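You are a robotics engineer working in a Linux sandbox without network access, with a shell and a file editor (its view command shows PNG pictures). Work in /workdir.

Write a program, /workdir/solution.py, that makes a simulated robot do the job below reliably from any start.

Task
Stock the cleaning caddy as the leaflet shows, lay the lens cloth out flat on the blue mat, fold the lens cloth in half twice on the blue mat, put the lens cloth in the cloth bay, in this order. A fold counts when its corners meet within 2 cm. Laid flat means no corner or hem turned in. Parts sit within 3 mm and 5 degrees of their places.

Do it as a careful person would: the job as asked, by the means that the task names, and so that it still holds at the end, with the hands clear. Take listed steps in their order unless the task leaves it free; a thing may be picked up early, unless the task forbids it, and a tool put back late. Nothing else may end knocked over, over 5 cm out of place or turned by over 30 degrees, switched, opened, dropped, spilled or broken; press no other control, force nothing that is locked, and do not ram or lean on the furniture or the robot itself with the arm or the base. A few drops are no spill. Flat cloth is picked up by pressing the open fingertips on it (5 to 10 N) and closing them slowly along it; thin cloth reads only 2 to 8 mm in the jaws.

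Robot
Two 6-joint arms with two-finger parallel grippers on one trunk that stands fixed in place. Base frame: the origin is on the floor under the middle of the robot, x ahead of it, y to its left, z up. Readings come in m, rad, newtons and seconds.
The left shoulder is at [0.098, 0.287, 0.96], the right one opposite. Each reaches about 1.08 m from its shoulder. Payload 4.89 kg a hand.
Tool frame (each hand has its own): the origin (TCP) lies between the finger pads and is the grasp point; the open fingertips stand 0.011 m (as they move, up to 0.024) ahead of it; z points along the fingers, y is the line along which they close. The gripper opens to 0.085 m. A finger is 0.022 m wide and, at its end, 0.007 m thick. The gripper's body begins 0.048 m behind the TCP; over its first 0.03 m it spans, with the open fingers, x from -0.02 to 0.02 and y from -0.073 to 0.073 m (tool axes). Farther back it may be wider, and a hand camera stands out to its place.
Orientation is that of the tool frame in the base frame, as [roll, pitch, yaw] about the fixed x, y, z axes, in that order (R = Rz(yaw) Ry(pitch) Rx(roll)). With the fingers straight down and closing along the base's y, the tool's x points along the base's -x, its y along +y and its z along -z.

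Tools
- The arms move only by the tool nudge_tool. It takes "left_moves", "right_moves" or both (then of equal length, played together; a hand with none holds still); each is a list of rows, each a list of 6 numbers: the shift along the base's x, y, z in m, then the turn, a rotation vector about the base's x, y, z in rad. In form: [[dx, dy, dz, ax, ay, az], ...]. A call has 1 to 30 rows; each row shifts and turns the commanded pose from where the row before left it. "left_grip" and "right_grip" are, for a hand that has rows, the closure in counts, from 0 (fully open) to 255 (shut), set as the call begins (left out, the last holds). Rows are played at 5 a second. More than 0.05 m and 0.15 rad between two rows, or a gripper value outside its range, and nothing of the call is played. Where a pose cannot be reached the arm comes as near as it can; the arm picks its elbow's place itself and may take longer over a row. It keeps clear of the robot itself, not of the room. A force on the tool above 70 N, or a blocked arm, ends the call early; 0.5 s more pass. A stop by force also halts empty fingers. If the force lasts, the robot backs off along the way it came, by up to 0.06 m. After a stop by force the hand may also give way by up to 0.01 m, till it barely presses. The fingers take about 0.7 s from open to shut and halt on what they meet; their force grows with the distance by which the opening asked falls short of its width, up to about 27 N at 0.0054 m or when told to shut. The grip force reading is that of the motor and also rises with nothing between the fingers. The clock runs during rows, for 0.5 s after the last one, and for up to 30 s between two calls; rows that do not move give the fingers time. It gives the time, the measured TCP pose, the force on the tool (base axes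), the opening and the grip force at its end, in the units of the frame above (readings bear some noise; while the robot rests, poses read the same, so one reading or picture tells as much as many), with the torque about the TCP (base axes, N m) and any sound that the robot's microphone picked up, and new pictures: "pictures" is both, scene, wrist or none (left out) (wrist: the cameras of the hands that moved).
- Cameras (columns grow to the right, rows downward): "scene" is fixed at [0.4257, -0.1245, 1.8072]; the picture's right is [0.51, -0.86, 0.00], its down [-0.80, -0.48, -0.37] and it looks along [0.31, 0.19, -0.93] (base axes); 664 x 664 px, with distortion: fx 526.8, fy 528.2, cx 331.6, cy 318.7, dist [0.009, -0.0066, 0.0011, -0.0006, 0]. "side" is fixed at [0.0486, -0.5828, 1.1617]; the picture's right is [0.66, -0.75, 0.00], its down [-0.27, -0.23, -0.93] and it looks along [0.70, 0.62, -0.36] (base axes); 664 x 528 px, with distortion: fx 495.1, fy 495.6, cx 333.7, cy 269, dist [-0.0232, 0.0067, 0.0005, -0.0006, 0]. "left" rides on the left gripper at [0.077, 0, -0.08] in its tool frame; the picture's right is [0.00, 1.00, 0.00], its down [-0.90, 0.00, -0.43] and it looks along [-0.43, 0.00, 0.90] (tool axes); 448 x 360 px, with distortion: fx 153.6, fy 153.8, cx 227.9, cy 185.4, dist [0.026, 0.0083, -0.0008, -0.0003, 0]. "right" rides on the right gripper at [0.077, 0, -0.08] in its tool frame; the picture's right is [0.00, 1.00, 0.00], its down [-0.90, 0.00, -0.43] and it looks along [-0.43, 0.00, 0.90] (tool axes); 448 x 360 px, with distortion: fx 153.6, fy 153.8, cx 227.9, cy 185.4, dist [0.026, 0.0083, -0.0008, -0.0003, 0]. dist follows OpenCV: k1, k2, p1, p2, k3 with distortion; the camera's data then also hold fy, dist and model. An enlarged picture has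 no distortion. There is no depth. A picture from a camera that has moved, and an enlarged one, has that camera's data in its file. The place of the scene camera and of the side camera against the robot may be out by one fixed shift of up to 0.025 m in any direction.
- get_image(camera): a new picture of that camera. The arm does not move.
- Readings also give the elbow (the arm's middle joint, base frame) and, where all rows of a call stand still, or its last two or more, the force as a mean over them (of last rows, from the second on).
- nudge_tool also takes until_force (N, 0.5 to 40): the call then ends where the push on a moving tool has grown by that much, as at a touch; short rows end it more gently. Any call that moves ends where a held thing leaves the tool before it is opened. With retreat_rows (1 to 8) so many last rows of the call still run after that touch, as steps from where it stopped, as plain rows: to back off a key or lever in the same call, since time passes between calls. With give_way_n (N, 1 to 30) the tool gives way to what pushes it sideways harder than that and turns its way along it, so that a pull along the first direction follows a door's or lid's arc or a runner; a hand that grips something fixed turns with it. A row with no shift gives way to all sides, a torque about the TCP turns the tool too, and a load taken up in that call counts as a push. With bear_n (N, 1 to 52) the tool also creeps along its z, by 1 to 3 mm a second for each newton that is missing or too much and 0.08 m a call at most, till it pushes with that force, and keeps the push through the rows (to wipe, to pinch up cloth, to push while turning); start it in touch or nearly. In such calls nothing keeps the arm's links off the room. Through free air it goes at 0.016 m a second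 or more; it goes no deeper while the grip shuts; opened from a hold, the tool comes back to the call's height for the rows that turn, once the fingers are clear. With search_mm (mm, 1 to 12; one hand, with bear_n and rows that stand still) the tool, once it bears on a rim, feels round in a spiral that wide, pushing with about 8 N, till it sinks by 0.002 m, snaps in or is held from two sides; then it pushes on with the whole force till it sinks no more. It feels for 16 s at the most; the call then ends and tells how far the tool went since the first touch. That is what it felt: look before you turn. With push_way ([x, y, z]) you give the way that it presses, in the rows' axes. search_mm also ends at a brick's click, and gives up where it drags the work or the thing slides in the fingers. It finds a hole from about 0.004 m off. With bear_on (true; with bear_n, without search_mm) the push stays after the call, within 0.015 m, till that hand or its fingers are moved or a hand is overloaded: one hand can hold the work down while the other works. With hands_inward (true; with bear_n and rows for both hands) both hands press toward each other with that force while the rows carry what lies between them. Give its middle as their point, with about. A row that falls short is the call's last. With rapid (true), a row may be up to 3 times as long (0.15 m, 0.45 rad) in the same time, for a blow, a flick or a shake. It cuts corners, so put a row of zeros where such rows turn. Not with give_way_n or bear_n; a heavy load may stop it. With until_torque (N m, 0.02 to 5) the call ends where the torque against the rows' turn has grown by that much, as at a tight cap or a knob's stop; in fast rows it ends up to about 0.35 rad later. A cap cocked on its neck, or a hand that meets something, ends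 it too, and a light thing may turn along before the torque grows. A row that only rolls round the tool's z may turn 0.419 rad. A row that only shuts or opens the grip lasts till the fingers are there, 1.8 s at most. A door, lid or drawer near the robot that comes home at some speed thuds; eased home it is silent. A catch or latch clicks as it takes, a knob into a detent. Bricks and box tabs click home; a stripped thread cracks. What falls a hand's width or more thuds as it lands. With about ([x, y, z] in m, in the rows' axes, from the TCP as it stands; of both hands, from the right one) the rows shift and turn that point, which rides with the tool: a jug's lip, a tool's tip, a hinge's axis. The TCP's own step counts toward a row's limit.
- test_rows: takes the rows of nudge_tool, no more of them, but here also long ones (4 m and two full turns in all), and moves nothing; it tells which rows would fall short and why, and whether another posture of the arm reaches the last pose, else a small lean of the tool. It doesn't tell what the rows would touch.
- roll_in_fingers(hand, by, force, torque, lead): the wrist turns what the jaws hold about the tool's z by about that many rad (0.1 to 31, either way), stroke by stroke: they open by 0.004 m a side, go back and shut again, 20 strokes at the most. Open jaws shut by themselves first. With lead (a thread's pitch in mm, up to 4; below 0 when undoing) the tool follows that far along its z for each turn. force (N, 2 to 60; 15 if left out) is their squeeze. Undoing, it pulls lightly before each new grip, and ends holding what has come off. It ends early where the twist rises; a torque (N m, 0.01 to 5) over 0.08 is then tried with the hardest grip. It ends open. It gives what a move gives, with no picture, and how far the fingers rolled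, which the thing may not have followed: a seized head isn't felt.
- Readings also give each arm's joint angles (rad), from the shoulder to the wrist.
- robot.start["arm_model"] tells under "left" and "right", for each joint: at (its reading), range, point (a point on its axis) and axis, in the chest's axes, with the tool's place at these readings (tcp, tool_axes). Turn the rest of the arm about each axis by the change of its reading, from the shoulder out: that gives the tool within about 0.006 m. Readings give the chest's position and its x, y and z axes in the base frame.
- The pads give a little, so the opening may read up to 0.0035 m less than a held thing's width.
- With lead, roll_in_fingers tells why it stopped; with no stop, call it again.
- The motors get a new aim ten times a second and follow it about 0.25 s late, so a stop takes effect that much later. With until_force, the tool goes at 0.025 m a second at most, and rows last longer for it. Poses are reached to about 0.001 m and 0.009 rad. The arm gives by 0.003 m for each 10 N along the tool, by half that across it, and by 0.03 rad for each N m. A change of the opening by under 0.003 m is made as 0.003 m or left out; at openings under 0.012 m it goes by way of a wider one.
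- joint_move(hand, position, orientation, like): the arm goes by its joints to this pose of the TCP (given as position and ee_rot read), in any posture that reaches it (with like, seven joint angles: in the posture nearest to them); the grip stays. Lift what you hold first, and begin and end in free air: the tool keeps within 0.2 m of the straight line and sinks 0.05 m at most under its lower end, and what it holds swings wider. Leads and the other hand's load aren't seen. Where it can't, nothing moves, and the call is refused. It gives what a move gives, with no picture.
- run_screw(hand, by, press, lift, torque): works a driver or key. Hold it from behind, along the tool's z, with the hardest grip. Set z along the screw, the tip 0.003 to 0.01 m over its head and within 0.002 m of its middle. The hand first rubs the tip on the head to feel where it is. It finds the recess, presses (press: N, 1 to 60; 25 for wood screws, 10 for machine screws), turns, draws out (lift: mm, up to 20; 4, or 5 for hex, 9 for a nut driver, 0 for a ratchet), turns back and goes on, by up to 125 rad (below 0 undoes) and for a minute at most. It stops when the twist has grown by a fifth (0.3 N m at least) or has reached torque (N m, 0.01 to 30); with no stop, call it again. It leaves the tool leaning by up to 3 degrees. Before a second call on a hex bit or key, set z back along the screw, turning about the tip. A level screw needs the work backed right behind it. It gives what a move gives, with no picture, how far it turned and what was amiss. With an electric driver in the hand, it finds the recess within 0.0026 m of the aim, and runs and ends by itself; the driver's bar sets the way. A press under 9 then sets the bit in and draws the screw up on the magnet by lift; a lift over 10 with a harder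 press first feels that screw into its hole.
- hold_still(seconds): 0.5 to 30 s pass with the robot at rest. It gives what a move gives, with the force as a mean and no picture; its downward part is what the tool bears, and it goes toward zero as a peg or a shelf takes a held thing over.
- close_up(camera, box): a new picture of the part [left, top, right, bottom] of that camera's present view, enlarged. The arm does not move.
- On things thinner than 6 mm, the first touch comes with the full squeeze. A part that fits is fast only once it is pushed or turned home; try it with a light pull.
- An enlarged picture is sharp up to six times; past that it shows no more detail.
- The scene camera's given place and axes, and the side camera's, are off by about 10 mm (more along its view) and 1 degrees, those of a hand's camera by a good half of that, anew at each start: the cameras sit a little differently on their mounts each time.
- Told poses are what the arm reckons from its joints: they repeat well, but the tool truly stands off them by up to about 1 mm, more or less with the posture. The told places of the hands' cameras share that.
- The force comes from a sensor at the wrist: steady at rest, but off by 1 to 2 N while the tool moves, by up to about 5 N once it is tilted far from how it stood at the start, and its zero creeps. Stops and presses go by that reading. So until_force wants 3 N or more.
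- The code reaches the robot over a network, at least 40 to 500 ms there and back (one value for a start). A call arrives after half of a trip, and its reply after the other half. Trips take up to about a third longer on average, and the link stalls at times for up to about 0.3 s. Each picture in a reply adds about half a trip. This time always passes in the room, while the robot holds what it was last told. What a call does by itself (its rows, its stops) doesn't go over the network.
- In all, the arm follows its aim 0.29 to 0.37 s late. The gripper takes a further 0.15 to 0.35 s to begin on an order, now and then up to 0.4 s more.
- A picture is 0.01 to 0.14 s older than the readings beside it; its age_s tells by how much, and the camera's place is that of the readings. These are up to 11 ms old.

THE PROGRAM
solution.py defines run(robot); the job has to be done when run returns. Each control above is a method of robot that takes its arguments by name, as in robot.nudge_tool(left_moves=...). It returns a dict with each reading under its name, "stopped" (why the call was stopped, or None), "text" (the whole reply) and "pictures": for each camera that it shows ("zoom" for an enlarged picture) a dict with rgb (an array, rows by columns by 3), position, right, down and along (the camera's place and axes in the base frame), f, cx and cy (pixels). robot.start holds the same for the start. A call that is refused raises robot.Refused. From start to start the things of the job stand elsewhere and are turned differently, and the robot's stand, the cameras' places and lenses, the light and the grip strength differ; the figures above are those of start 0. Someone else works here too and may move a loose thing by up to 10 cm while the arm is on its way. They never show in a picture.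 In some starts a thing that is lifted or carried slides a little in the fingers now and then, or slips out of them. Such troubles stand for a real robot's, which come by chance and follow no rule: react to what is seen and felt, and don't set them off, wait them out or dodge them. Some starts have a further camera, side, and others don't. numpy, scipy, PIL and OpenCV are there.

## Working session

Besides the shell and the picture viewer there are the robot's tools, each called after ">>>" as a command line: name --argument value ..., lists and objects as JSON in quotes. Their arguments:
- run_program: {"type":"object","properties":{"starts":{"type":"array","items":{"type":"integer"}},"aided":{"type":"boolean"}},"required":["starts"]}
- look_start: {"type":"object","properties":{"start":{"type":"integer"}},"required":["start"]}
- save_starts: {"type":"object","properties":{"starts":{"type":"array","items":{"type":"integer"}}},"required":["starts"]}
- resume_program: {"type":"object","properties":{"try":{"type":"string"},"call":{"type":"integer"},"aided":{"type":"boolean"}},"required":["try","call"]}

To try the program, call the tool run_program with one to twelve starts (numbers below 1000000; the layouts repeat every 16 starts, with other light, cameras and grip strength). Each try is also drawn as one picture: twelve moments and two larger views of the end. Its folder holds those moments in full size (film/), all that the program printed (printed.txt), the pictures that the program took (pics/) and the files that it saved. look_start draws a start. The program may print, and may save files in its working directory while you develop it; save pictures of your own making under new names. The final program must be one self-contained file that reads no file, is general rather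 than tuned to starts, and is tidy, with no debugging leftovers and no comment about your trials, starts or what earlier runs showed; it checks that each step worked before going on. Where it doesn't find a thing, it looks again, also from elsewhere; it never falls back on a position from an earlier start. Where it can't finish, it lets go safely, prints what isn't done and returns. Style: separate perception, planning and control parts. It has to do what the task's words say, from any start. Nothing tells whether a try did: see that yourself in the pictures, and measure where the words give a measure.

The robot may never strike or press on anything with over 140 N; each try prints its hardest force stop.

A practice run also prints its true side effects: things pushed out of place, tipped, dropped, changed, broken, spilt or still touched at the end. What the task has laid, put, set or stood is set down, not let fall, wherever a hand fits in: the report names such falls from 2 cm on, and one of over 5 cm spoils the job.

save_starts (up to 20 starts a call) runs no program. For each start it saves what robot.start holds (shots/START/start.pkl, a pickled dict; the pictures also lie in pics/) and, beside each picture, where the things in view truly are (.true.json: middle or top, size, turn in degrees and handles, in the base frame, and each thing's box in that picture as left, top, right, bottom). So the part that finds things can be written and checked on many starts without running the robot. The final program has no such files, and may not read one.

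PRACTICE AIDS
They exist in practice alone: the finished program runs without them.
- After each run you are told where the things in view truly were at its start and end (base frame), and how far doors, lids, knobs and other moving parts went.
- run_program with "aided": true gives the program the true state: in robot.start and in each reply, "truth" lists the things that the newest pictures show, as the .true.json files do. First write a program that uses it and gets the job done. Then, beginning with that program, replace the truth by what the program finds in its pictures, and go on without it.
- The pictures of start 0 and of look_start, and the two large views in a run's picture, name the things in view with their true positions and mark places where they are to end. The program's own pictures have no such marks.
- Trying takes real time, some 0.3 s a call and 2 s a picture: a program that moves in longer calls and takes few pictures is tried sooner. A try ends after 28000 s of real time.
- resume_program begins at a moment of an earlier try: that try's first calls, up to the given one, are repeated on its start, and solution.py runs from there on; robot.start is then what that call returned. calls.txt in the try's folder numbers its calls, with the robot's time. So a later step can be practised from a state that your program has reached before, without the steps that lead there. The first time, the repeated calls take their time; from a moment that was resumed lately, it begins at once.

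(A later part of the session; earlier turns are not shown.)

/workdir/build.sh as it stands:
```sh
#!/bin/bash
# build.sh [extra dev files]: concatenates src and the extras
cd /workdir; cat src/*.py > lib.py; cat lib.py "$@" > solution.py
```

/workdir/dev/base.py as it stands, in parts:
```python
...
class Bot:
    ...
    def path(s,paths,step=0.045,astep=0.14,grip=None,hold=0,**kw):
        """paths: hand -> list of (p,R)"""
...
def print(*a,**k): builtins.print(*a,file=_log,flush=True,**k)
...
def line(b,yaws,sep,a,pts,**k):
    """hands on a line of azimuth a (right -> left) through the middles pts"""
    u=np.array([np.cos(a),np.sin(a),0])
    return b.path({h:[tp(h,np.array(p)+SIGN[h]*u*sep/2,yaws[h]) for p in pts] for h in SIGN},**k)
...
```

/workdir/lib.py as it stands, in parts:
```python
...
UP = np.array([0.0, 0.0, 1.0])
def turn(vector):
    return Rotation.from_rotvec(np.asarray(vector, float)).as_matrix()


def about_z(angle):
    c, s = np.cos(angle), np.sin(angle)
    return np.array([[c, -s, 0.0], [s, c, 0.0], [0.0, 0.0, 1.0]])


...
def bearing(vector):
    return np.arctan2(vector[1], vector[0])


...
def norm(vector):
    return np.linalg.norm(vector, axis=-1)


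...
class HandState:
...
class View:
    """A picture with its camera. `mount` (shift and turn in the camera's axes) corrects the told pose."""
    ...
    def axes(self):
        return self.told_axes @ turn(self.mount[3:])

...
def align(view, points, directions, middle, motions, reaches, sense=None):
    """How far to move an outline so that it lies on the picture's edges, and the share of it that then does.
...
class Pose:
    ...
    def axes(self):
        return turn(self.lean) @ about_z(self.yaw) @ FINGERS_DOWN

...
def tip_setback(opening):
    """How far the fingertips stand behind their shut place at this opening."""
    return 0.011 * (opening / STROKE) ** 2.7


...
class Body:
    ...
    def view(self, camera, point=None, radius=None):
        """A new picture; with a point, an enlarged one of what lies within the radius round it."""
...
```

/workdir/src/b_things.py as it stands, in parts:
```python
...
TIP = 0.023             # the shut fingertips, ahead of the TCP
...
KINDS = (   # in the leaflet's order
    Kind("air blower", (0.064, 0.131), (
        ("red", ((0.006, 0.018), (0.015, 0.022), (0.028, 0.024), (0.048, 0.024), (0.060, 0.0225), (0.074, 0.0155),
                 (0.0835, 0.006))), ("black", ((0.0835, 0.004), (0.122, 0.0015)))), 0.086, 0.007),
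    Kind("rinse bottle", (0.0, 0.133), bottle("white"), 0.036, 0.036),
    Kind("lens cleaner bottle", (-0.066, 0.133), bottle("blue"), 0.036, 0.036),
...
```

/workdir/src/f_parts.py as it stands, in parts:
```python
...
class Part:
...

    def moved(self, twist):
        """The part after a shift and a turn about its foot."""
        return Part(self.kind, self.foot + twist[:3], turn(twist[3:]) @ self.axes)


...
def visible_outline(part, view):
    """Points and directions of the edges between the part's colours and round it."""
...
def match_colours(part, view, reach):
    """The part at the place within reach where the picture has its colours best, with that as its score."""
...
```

```bash
cd /workdir && for s in 2 3 4 11; do echo == $s; grep "held off\|FAILED\|searched\|dragged\|left the tool" runs/022_start$s/log.txt | cut -c1-80 | tr '\n' ';' ; echo; done; tail -22 runs/022_start13/log.txt | cut -c1-150; sed -n 36,42p runs/022_start13/calls.txt | cut -c1-300;  sed -n 68,75p runs/022_start13/calls.txt | cut -c1-300; ls runs/022_start13 runs/022_start13/film
```

```text
== 2
dragged [-0.1 -0.8 -6. ] [-0.17, -0.26, -0.03] 0.0228;  held off [-0.0002 -0.0001  0.0002] 0;   [50 69] stopped: stopped in row 6 (left hand): the held thing left the tool; ;FAILED rinse bottle;  held off [-0.002   0.0007  0.0012] 1;  searched [-0.0044  0.0003 -0.0015] [-3.9  2.7  9.7];  held off [-0.0002 -0.0003 -0.0001] 1;  held off [-0.0012 -0.0011 -0.002 ] 0;  held off [-0.0005  0.0007 -0.0015] 0;  held off [-0.0013 -0.0006 -0.0009] 0;   [119 187] stopped: stopped in row 10 (left hand): the held thing left the too;FAILED lens tissue pack;  held off [-0.0002 -0.0001 -0.0002] 0;  searched [-0.0031 -0.0011 -0.0007] [2.2 0.4 0.9];dragged [-1.9  5.7 -1.9] [0.06, -0.1, 0.34] 0.0039;
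== 3
dragged [-0.5 -0.6 -5. ] [-0.17, 0.03, 0.06] 0.0227;dragged [ 0.3 -0.2 -6.5] [-0.03, -0.18, 0.01] 0.0227;  held off [-0.0004  0.0007 -0.0024] 0;  held off [-0.0003 -0.0002 -0.0026] 0;  held off [ 0.      0.0001 -0.0014] 0;FAILED loupe;  held off [-0.0001  0.0012 -0.0017] 0;  held off [ 0.0008  0.0011 -0.0012] 1;  held off [ 0.     0.    -0.001] 1;  held off [-0.0003  0.     -0.0018] 0;dragged [-1.6  5.1 -3.1] [-0.02, -0.32, 0.25] 0.004;
== 4
dragged [ 2.1 -9.3  3.6] [0.11, -0.1, 0.07] 0.0232;   [38 49] stopped: stopped in row 5 (left hand): the held thing left the tool; ;FAILED air blower;  held off [0.0002 0.0011 0.0015] 0;  held off [-0.0009  0.0007  0.0008] 0;  held off [0.0004 0.0014 0.002 ] 1;  held off [ 0.0003  0.0035 -0.0019] 0;  searched [ 0.0013 -0.0025  0.0026] [-0.6  0.4  0.3];  held off [0.0001 0.0009 0.0024] 0;  held off [0.0003 0.0009 0.0021] 0;  held off [ 0.0008 -0.0002  0.0019] 0;dragged [-0.5  6.2  0.5] [0.01, -0.18, 0.31] 0.004;
== 11
dragged [-0.3 -1.3 -6.7] [0.14, -0.27, 0.0] 0.0232;  held off [-0.0005 -0.0002 -0.    ] 0;  held off [-0.0011 -0.0002  0.0009] 1;  held off [-0.0012  0.      0.0004] 0;FAILED loupe;  held off [-0.0009 -0.0004  0.0003] 0;  held off [-0.0007  0.0001  0.0002] 1;  held off [-0.0009  0.0005  0.0002] 1;  held off [ 0.0002  0.001  -0.0007] 1;  searched [-0.0016 -0.0025 -0.    ] [-0.1  1.1  2.1];dragged [-0.8  5.7 -2.3] [0.1, 0.13, 0.24] 0.004;
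  plan Transfer(take_yaw=np.float64(-0.03508647339121951), put_yaw=np.float64(-0.052177159212755175), pitch=0.0) 0.030662508957429727
  grip 0.0302 25.9 [-0.5  0.8  0.5] [-0.     -0.      0.0002]
  carry at 0.9032396793877321 0.8012371628374161
[158 357]   wrist True caddy 0.79 [ 0.7087 -0.0969 -0.0044] top 0.7732 err [0.7 0.1] -0.3 None
  held off [-0.0005 -0.0005  0.0002] 1
   [161 363] stopped: stopped in row 7 (left hand): the force on the tool changed by as much as was asked; the commanded pose now lies on the row's li
  depth left [-0.      0.0003  0.0002] [-0.1  0.6  0.7]
[164 366]   seated swab tube 0.58 [ 0.7 -0.3  0.2] tilt 0
  off seat [-0.0003  0.0002  0.    ]
[166 369] seen lens tissue pack 0.87 [0.5 0.6 0.3] tilt 0
  plan Transfer(take_yaw=np.float64(-0.008237481510243061), put_yaw=np.float64(-1.5752110237842187), pitch=0.0) 0.062376554165380016
  grip 0.0216 25.7 [-0.3  0.8  0.7] [ 0.0001 -0.0002 -0.0008]
  carry at 0.8779206101046099 0.9333621793567576
[170 379]   wrist True caddy 0.70 [ 0.7088 -0.0968 -0.0043] top 0.7729 err [0.8 0.2] -0.2 None
  held off [0.0004 0.0004 0.0004] 1
   [173 385] stopped: stopped in row 7 (left hand): the force on the tool changed by as much as was asked; the commanded pose now lies on the row's li
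  depth left [-0.0001  0.0001 -0.    ] [0.2 0.2 0.1]
[176 388]   seated lens tissue pack 0.75 [ 0.9 -0.9 -0.1] tilt 0
  off seat [0.0009 0.0002 0.    ]
grip 0.004 0.004
dragged [-0.6  5.3 -2.6] [-0.04, 0.24, 0.25] 0.004
[191 419] after drag caddy 0.93 [ 0.767  -0.5156  0.0087] top 0.7717 err [-0.  -0.6] -0.5 [ 0.7681 -0.5156 -0.0018]
36 67.9 s close_up
37 70.4 s nudge_tool
38 72.9 s nudge_tool
39 74.8 s nudge_tool
40 78.2 s nudge_tool
41 78.7 s close_up
42 83.8 s nudge_tool
68 141.0 s nudge_tool
69 141.5 s close_up
70 143.8 s nudge_tool
71 145.8 s nudge_tool
72 147.5 s nudge_tool
73 151.0 s nudge_tool
74 151.5 s close_up
75 152.7 s close_up
runs/022_start13:
calls.txt
film
film.png
log.txt
pics
printed.txt
solution.py
views.pkl

runs/022_start13/film:
00_0s.png
01_16s.png
02_35s.png
03_61s.png
04_78s.png
05_112s.png
06_141s.png
07_183s.png
08_239s.png
09_306s.png
10_379s.png
11_421s.png
```

View /workdir/runs/022_start13/film.png

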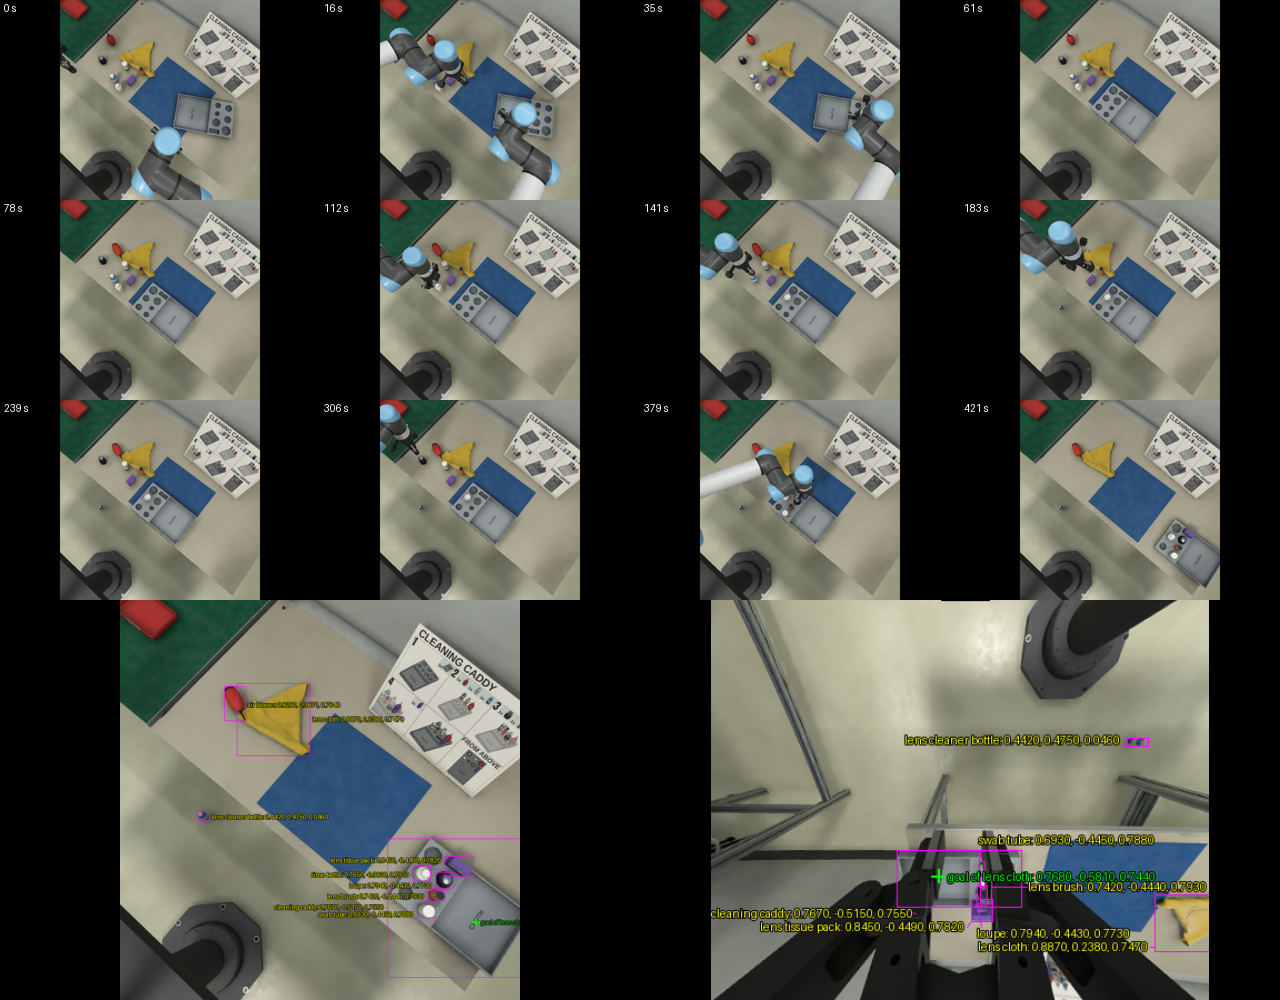

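```bash
cd /workdir && cat > dev/views.py <<'E'
import sys; sys.path.insert(0,'/workdir')
from lib import *
import pickle
np.set_printoptions(precision=4,suppress=True,linewidth=170)
def load(run):
    d=pickle.load(open(f'/workdir/runs/{run}/views.pkl','rb')); out=[]
    for v in d['views']:
        w=View(v,v['mount'],v['hand'] and HandState(*v['hand'])); w.call=v['call']; w.camera=v['camera']; w.truth=v['truth']; out.append(w)
    return out,d['mat']
def sheet(ims,cols,name,h=300):
    ims=[cv2.resize(np.ascontiguousarray(i).astype(np.uint8),(int(h*1.25),h),interpolation=cv2.INTER_AREA) for i in ims]
    while len(ims)%cols: ims.append(ims[0]*0)
    cv2.imwrite('/workdir/v/'+name+'.png',np.vstack([np.hstack(ims[k:k+cols]) for k in range(0,len(ims),cols)])[:,:,::-1])
E
python3 - <<'E'
import sys; sys.path.insert(0,'/workdir/dev')
from views import *
a,_=load('022_start0'); b,_=load('022_start13')
ims=[v.rgb for v in a if v.call in (39,40,52,64,76,88,100,112)]+[v.rgb for v in b if v.call in (59,60,147,43)]
sheet(ims,4,'a',270)
print([v for v in b if v.call==60][0].truth['rinse bottle'])
E
grep -A3 "left the tool" runs/022_start2/log.txt runs/022_start4/log.txt | cut -c1-170; cat runs/022_start13/printed.txt | head
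```

```text
{'name': 'rinse bottle', 'centre': [0.711, 0.033, 0.816], 'size': [0.036, 0.036, 0.091], 'yaw': 146.0, 'tilt': 15, 'foot_top_z': [0.765, 0.866]}
runs/022_start2/log.txt:   [50 69] stopped: stopped in row 6 (left hand): the held thing left the tool; the commanded pose is now the measured one
runs/022_start2/log.txt-FAILED rinse bottle
runs/022_start2/log.txt-[55 79] seen rinse bottle 0.86 [ 2.1 -0.4 -2.4] tilt 0
runs/022_start2/log.txt-  plan Transfer(take_yaw=np.float64(0.002777775326532894), put_yaw=np.float64(-0.049448678915986755), pitch=0.0) 0.02921072404336959
--
runs/022_start2/log.txt:   [119 187] stopped: stopped in row 10 (left hand): the held thing left the tool; the commanded pose is now the measured one
runs/022_start2/log.txt-FAILED lens tissue pack
runs/022_start2/log.txt-[123 195] seen lens tissue pack 0.91 [-0.3  1.1  0.1] tilt 0
runs/022_start2/log.txt-  plan Transfer(take_yaw=np.float64(-2.035996821163267), put_yaw=np.float64(-1.5519864356431885), pitch=0.25) 0.07367277238666387
--
runs/022_start4/log.txt:   [38 49] stopped: stopped in row 5 (left hand): the held thing left the tool; the commanded pose is now the measured one
runs/022_start4/log.txt-FAILED air blower
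runs/022_start4/log.txt-[42 56] seen air blower 0.87 [ 0.2 -1.2 -1.3] tilt 0
runs/022_start4/log.txt-  plan Transfer(take_yaw=np.float64(-0.07739308072013135), put_yaw=np.float64(-0.05286870803289678), pitch=0.0) 0.062227369816902425
```

View /workdir/v/a.png

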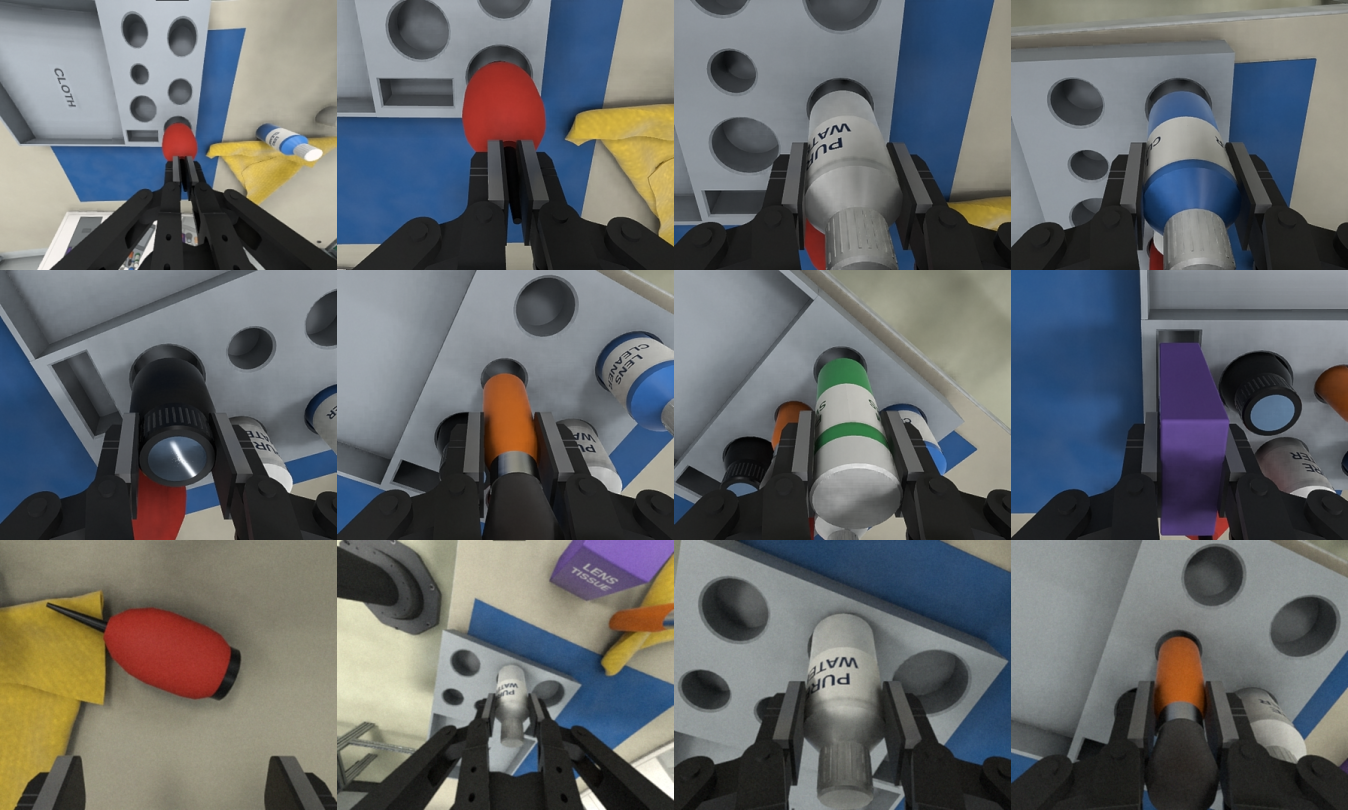

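```bash
cd /workdir && python3 - <<'E'
import sys; sys.path.insert(0,'/workdir/dev')
from views import *
for s in (0,2,3,4,7,11,13):
    a,_=load(f'022_start{s}'); last={}
    for v in a:
        for n,t in v.truth.items():
            if 'centre' not in t or n in('cleaning caddy',): continue
            c=np.array(t['centre'])
            if n in last and norm(c-last[n])>0.006 and c[2]<0.803 and last[n][2]<0.803 and c[1]>0.09: print(s,v.call,n,last[n],c,t.get('tilt'))
            last[n]=c
E
for s in 3 11; do grep -B3 -A2 "FAILED" runs/022_start$s/log.txt | cut -c1-120; done; grep -B8 -A4 searched runs/022_start2/log.txt | cut -c1-150 | head -32
```

```text
2 121 lens tissue pack [0.818 0.272 0.776] [0.823 0.157 0.776] 0
3 88 loupe [0.702 0.395 0.767] [0.747 0.305 0.767] 0
4 40 air blower [0.818 0.427 0.801] [0.818 0.44  0.801] 0
11 76 loupe [0.755 0.44  0.767] [0.709 0.361 0.767] 0
13 41 air blower [0.857 0.455 0.801] [0.826 0.367 0.764] 90
[83 125] seen loupe 0.84 [-0.1 -1.4  1.8] tilt 0
  plan Transfer(take_yaw=np.float64(-1.2295325933182126), put_yaw=np.float64(-1.3850735269868393), pitch=0.0) 0.01504955
  grip 0.0 19.5 [ 0.3 -0.2  0.8] [ 0.0005 -0.      0.0001]
FAILED loupe
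[90 138] seen loupe 0.85 [-0.6 -0.6  1.8] tilt 0
  plan Transfer(take_yaw=np.float64(1.2870922394461513), put_yaw=np.float64(1.2749264730131604), pitch=0.0) 0.0521700249
[71 116] seen loupe 0.81 [0.4 0.3 0.1] tilt 0
  plan Transfer(take_yaw=np.float64(1.2031691249009775), put_yaw=np.float64(1.170593108052926), pitch=0.0) 0.05188736066
  grip 0.0 30.2 [0.  0.2 0.3] [-0.0001 -0.0004 -0.0004]
FAILED loupe
[78 131] seen loupe 0.86 [0.4 0.4 0.1] tilt 0
  plan Transfer(take_yaw=np.float64(1.3763973113994237), put_yaw=np.float64(1.3105931080529256), pitch=0.0) 0.0195614128
[55 79] seen rinse bottle 0.86 [ 2.1 -0.4 -2.4] tilt 0
  plan Transfer(take_yaw=np.float64(0.002777775326532894), put_yaw=np.float64(-0.049448678915986755), pitch=0.0) 0.02921072404336959
  grip 0.0352 40.4 [-0.1  0.2  0.7] [0.0002 0.0001 0.0003]
  carry at 0.8431040098864071 0.851563037414101
[59 85]   wrist True caddy 0.84 [ 0.7591 -0.0933 -0.0062] top 0.7729 err [0.1 0.7] -0.4 None
  held off [-0.002   0.0007  0.0012] 1
   [62 88] stopped: stopped in row 5 (left hand): the force on the tool changed by as much as was asked; the commanded pose now lies on the row's line
  depth left [ 0.0007 -0.0004  0.0199] [ 0.4  0.1 -0.7]
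  searched [-0.0044  0.0003 -0.0015] [-3.9  2.7  9.7]
[66 110]   seated rinse bottle 0.63 [ 1.4 -0.1  0.4] tilt 0
  off seat [-0.0055  0.0013  0.    ]
[68 112] seen lens cleaner bottle 0.74 [ 0.5  0.4 -0.4] tilt 0
  plan Transfer(take_yaw=np.float64(0.06357364502747939), put_yaw=np.float64(0.06241672035670287), pitch=0.0) 0.031952238748167355
--
  plan Transfer(take_yaw=np.float64(-2.035996821163267), put_yaw=np.float64(-1.5519864356431885), pitch=0.25) 0.07367277238666387
  grip 0.0216 41.1 [0.4 0.1 0.7] [ 0.0002 -0.0006 -0.0001]
  carry at 0.9505515875635187 0.9558674935306944
[127 202]   wrist True caddy 0.69 [ 0.7571 -0.0913  0.0284] top 0.7739 err [2.1 0.7] 0.6 None
  held off [-0.0002 -0.0001 -0.0002] 0
   [130 204] stopped: stopped in row 4 (left hand): the force on the tool changed by as much as was asked; the commanded pose now lies on the row's li
  depth left [-0.      0.0001  0.023 ] [0.4 0.3 0.2]
   [131 213] stopped: stopped in row 3 (left hand): it sank and bears again, or is held from two sides; the commanded pose is now the measured one
  searched [-0.0031 -0.0011 -0.0007] [2.2 0.4 0.9]
[134 216]   seated lens tissue pack 0.58 [0.1 1.5 0.9] tilt 0
  off seat [-0.0021  0.0006  0.    ]
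grip 0.0039 0.004
dragged [-1.9  5.7 -1.9] [0.06, -0.1, 0.34] 0.0039
```

```bash
cd /workdir && cat >> src/f_parts.py <<'E'
def in_fingers(part, view):
    """The held part as its hand's camera shows it: it may have slid along the pads and swung about their line."""
    closing, middle = view.hand.axes[:, 1], view.hand.position
    across, along = np.cross(closing, part.axes[:, 2]), part.axes[:, 2]
    motions = np.array([np.r_[across, 0, 0, 0], np.r_[along, 0, 0, 0], np.r_[0, 0, 0, closing]])

    def fitted(guess, reaches):
        for share in (1.0, 0.3):
            twist, support = align(view, *visible_outline(guess, view), middle, motions[:len(reaches)], share * np.array(reaches))
            guess = guess.moved(twist, middle)
        guess.score = support * match_colours(guess, view, 0.0).score
        return guess

    steady = fitted(part, [0.004])
    guesses = [part.moved(np.array([0, -slide, swing]) @ motions, middle)
               for slide in np.arange(0, 0.03, 0.007) for swing in np.arange(-0.45, 0.5, 0.15)]
    guesses.sort(key=lambda guess: -match_colours(guess, view, 0.0).score)
    slid = max((fitted(guess, [0.003, 0.005, 0.1]) for guess in guesses[:8]), key=lambda guess: guess.score)
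    return slid, steady


E
python3 - <<'E'
p='/workdir/src/f_parts.py'; s=open(p).read()
s=s.replace('''    def moved(self, twist):
        """The part after a shift and a turn about its foot."""
        return Part(self.kind, self.foot + twist[:3], turn(twist[3:]) @ self.axes)''','''    def moved(self, twist, middle=None):
        """The part after a shift and a turn about a point, or about its foot."""
        middle = self.foot if middle is None else middle
        return Part(self.kind, middle + twist[:3] + turn(twist[3:]) @ (self.foot - middle), turn(twist[3:]) @ self.axes)''')
open(p,'w').write(s)
E
./build.sh; cat > dev/t10.py <<'E'
import sys; sys.path.insert(0,'/workdir/dev')
from views import *
import time,dataclasses
for s in map(int,sys.argv[1:]):
    a,_=load(f'022_start{s}')
    for u,v in zip(a,a[1:]):
        if v.camera=='left' and u.camera=='left' and v.call==u.call+1 and v.hand.opening<0.055 and not v.dist.any():
            k=min((k for k in KINDS if k.name in v.truth),key=lambda k:norm(np.array(v.truth[k.name]['centre'])-v.hand.position)); t=v.truth[k.name]
            if k is KINDS[0] and s%3: continue
            z=v.hand.axes[:,2]; sp=norm(z[:2]); tip=v.hand.position+z*(TIP-tip_setback(k.grip_width)-0.010)
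            foot=tip-UP*(k.grip_height+0.010+0.011*sp)
            p=Part(k,foot,about_z(bearing(v.hand.axes[:,1]))); t0=time.time()
            sl,st=in_fingers(p,v); c=lambda q:(q.foot+q.axes[:,2]*k.height/2-t['centre'])@v.hand.axes*1000
            print(s,v.call,k.name[:10].ljust(10),'true tilt',t['tilt'],'nom',c(p).round(1),'steady %.2f'%st.score,c(st).round(1),'slid %.2f'%sl.score,c(sl).round(1),'%.1f'%np.degrees(np.arccos(min(1,sl.axes[2,2]))),'%.1fs'%(time.time()-t0))
E
python3 dev/t10.py 0 2 3 4 13 7
```

```text
0 40 air blower true tilt 0 nom [-0.1  0.1 -0.8] steady 0.77 [ 0.3  0.1 -0.8] slid 0.79 [ 0.9  0.1 -1.9] 0.6 0.1s
0 52 rinse bott true tilt 1 nom [-0.4  0.3 -0.2] steady 0.22 [-0.4  0.3 -0.2] slid 0.30 [ 1.   0.3 15.1] 0.1 0.2s
0 64 lens clean true tilt 0 nom [-0.1 -0.4  0. ] steady 0.51 [-0.4 -0.4  0. ] slid 0.55 [-0.4 -0.4  0.3] 1.1 0.2s
0 76 loupe      true tilt 0 nom [-0.1  0.5 -0.5] steady 0.65 [-0.9  0.5 -0.5] slid 0.68 [-2.1  0.5  1.2] 0.8 0.1s
0 88 lens brush true tilt 0 nom [ 0.   0.4 -0.1] steady 0.47 [-0.6  0.4 -0.1] slid 0.55 [-1.6  0.4  2.2] 0.4 0.2s
0 100 swab tube  true tilt 1 nom [0.1 0.  0.7] steady 0.58 [-0.2  0.   0.7] slid 0.58 [-0.   0.   0.6] 0.2 0.2s
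0 112 lens tissu true tilt 1 nom [-0.1  0.4  0. ] steady 0.80 [-0.5  0.4  0. ] slid 0.83 [-1.5  0.4  1.8] 0.2 0.1s
2 60 rinse bott true tilt 1 nom [-2.  -0.6  1.3] steady 0.36 [-2.  -0.6  1.3] slid 0.44 [-1.5 -0.6  9.1] 4.7 0.2s
2 73 lens clean true tilt 1 nom [-0.2  0.3 -0. ] steady 0.50 [-0.9  0.3 -0. ] slid 0.51 [-0.5  0.3 -0.7] 0.4 0.2s
2 85 loupe      true tilt 0 nom [-1.5 -0.6 -2. ] steady 0.79 [-0.3 -0.6 -2. ] slid 0.86 [-1.  -0.6 -0.8] 0.3 0.1s
2 97 lens brush true tilt 0 nom [ 0.1 -0.8 -1.4] steady 0.48 [ 0.8 -0.8 -1.4] slid 0.50 [-1.6 -0.8  5.3] 7.8 0.1s
2 109 swab tube  true tilt 0 nom [-1.4 -0.4 -0.9] steady 0.54 [-0.8 -0.4 -0.9] slid 0.51 [-2.9 -0.4  1.2] 1.9 0.1s
2 128 lens tissu true tilt 0 nom [ 0.   0.1 -0.2] steady 0.70 [-0.4  0.1 -0.1] slid 0.66 [ 0.5  0.1 -0.3] 2.1 0.1s
3 52 air blower true tilt 0 nom [-0.5 -0.7 -2.4] steady 0.85 [ 1.1 -0.7 -2.4] slid 0.84 [ 1.4 -0.7 -3. ] 0.0 0.1s
3 64 rinse bott true tilt 0 nom [-0.3  0.2 -2.6] steady 0.28 [-0.8  0.2 -2.6] slid 0.34 [-1.3  0.2 13.1] 4.6 0.2s
3 76 lens clean true tilt 0 nom [ 0.  -0.1 -1.3] steady 0.46 [ 0.6 -0.1 -1.3] slid 0.50 [-0.3 -0.1  0.2] 0.2 0.2s
3 95 loupe      true tilt 0 nom [ 1.1 -0.5 -1.6] steady 0.67 [ 1.2 -0.5 -1.6] slid 0.75 [-0.3 -0.5  0.3] 0.7 0.1s
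3 107 lens brush true tilt 1 nom [ 1.3 -0.5 -1.1] steady 0.43 [ 2.8 -0.5 -1.1] slid 0.50 [ 1.  -0.5 -0.1] 1.3 0.1s
3 119 swab tube  true tilt 1 nom [ 0. -0. -1.] steady 0.51 [ 0.6 -0.  -1. ] slid 0.52 [ 0.3 -0.  -0.6] 0.0 0.1s
3 131 lens tissu true tilt 0 nom [-0.5  0.3 -1.7] steady 0.82 [-1.6  0.3 -1.4] slid 0.85 [-2.9  0.3 -1.3] 4.0 0.1s
4 59 rinse bott true tilt 0 nom [-0.8 -0.8  0.8] steady 0.23 [-0.8 -0.8  0.8] slid 0.26 [ 2.  -0.7 13.1] 0.6 0.1s
4 71 lens clean true tilt 1 nom [-0.2 -1.5  2.1] steady 0.57 [-0.8 -1.5  2.1] slid 0.59 [ 0.1 -1.5  0.3] 0.9 0.1s
4 83 loupe      true tilt 0 nom [-3.4 -1.  -1.8] steady 0.56 [-0.6 -1.  -1.8] slid 0.64 [-3.  -1.   0.9] 1.2 0.1s
4 96 lens brush true tilt 0 nom [ 0.5 -0.7  2.5] steady 0.62 [ 0.  -0.7  2.5] slid 0.55 [ 0.6 -0.7  1.2] 1.0 0.1s
4 108 swab tube  true tilt 0 nom [ 0.8 -0.6  2.1] steady 0.54 [-0.1 -0.6  2.1] slid 0.57 [ 0.4 -0.6  1.1] 0.5 0.1s
4 120 lens tissu true tilt 0 nom [-0.2  0.8  1.9] steady 0.81 [0.  0.8 1.9] slid 0.80 [-0.   0.8  1.9] 0.7 0.1s
13 60 rinse bott true tilt 15 nom [  3.   -0.3 -14.4] steady 0.08 [  6.6  -0.3 -14.4] slid 0.18 [ 4.6 -0.3 18.3] 3.8 0.1s
13 135 loupe      true tilt 0 nom [-1.4 -0.  -1.4] steady 0.78 [-1.  -0.  -1.4] slid 0.78 [-1.3 -0.  -0.6] 0.3 0.1s
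13 147 lens brush true tilt 1 nom [ -0.1  -0.4 -10.3] steady 0.44 [  3.1  -0.4 -10.3] slid 0.72 [-0.4 -0.4  2.1] 3.1 0.1s
13 159 swab tube  true tilt 1 nom [-0.5  0.4  0.2] steady 0.44 [-0.6  0.4  0.2] slid 0.44 [-0.1  0.4 -0.4] 0.9 0.1s
13 171 lens tissu true tilt 1 nom [-0.4 -0.3  0.5] steady 0.83 [-1.3 -0.3  0.5] slid 0.81 [-1.1 -0.3  0.2] 1.1 0.1s
7 85 rinse bott true tilt 0 nom [ 0.  -0.5 -1.5] steady 0.27 [-0.1 -0.5 -1.5] slid 0.30 [ 0.4 -0.5 16.9] 0.3 0.1s
7 97 lens clean true tilt 0 nom [-0.4 -0.4 -0.1] steady 0.41 [-0.6 -0.4 -0.1] slid 0.43 [ 0.1 -0.4 -1.1] 1.0 0.2s
7 109 loupe      true tilt 0 nom [-1.1 -0.5 -0.8] steady 0.85 [-1.2 -0.5 -0.7] slid 0.87 [-1.6 -0.5 -0.1] 0.1 0.1s
7 121 lens brush true tilt 1 nom [0.1 0.2 0.5] steady 0.50 [-0.1  0.2  0.5] slid 0.53 [-3.4  0.2  8.6] 9.0 0.1s
7 133 swab tube  true tilt 0 nom [ 0.4 -0.5 -0.3] steady 0.45 [-0.4 -0.5 -0.3] slid 0.42 [-2.  -0.5  1.5] 2.5 0.1s
```

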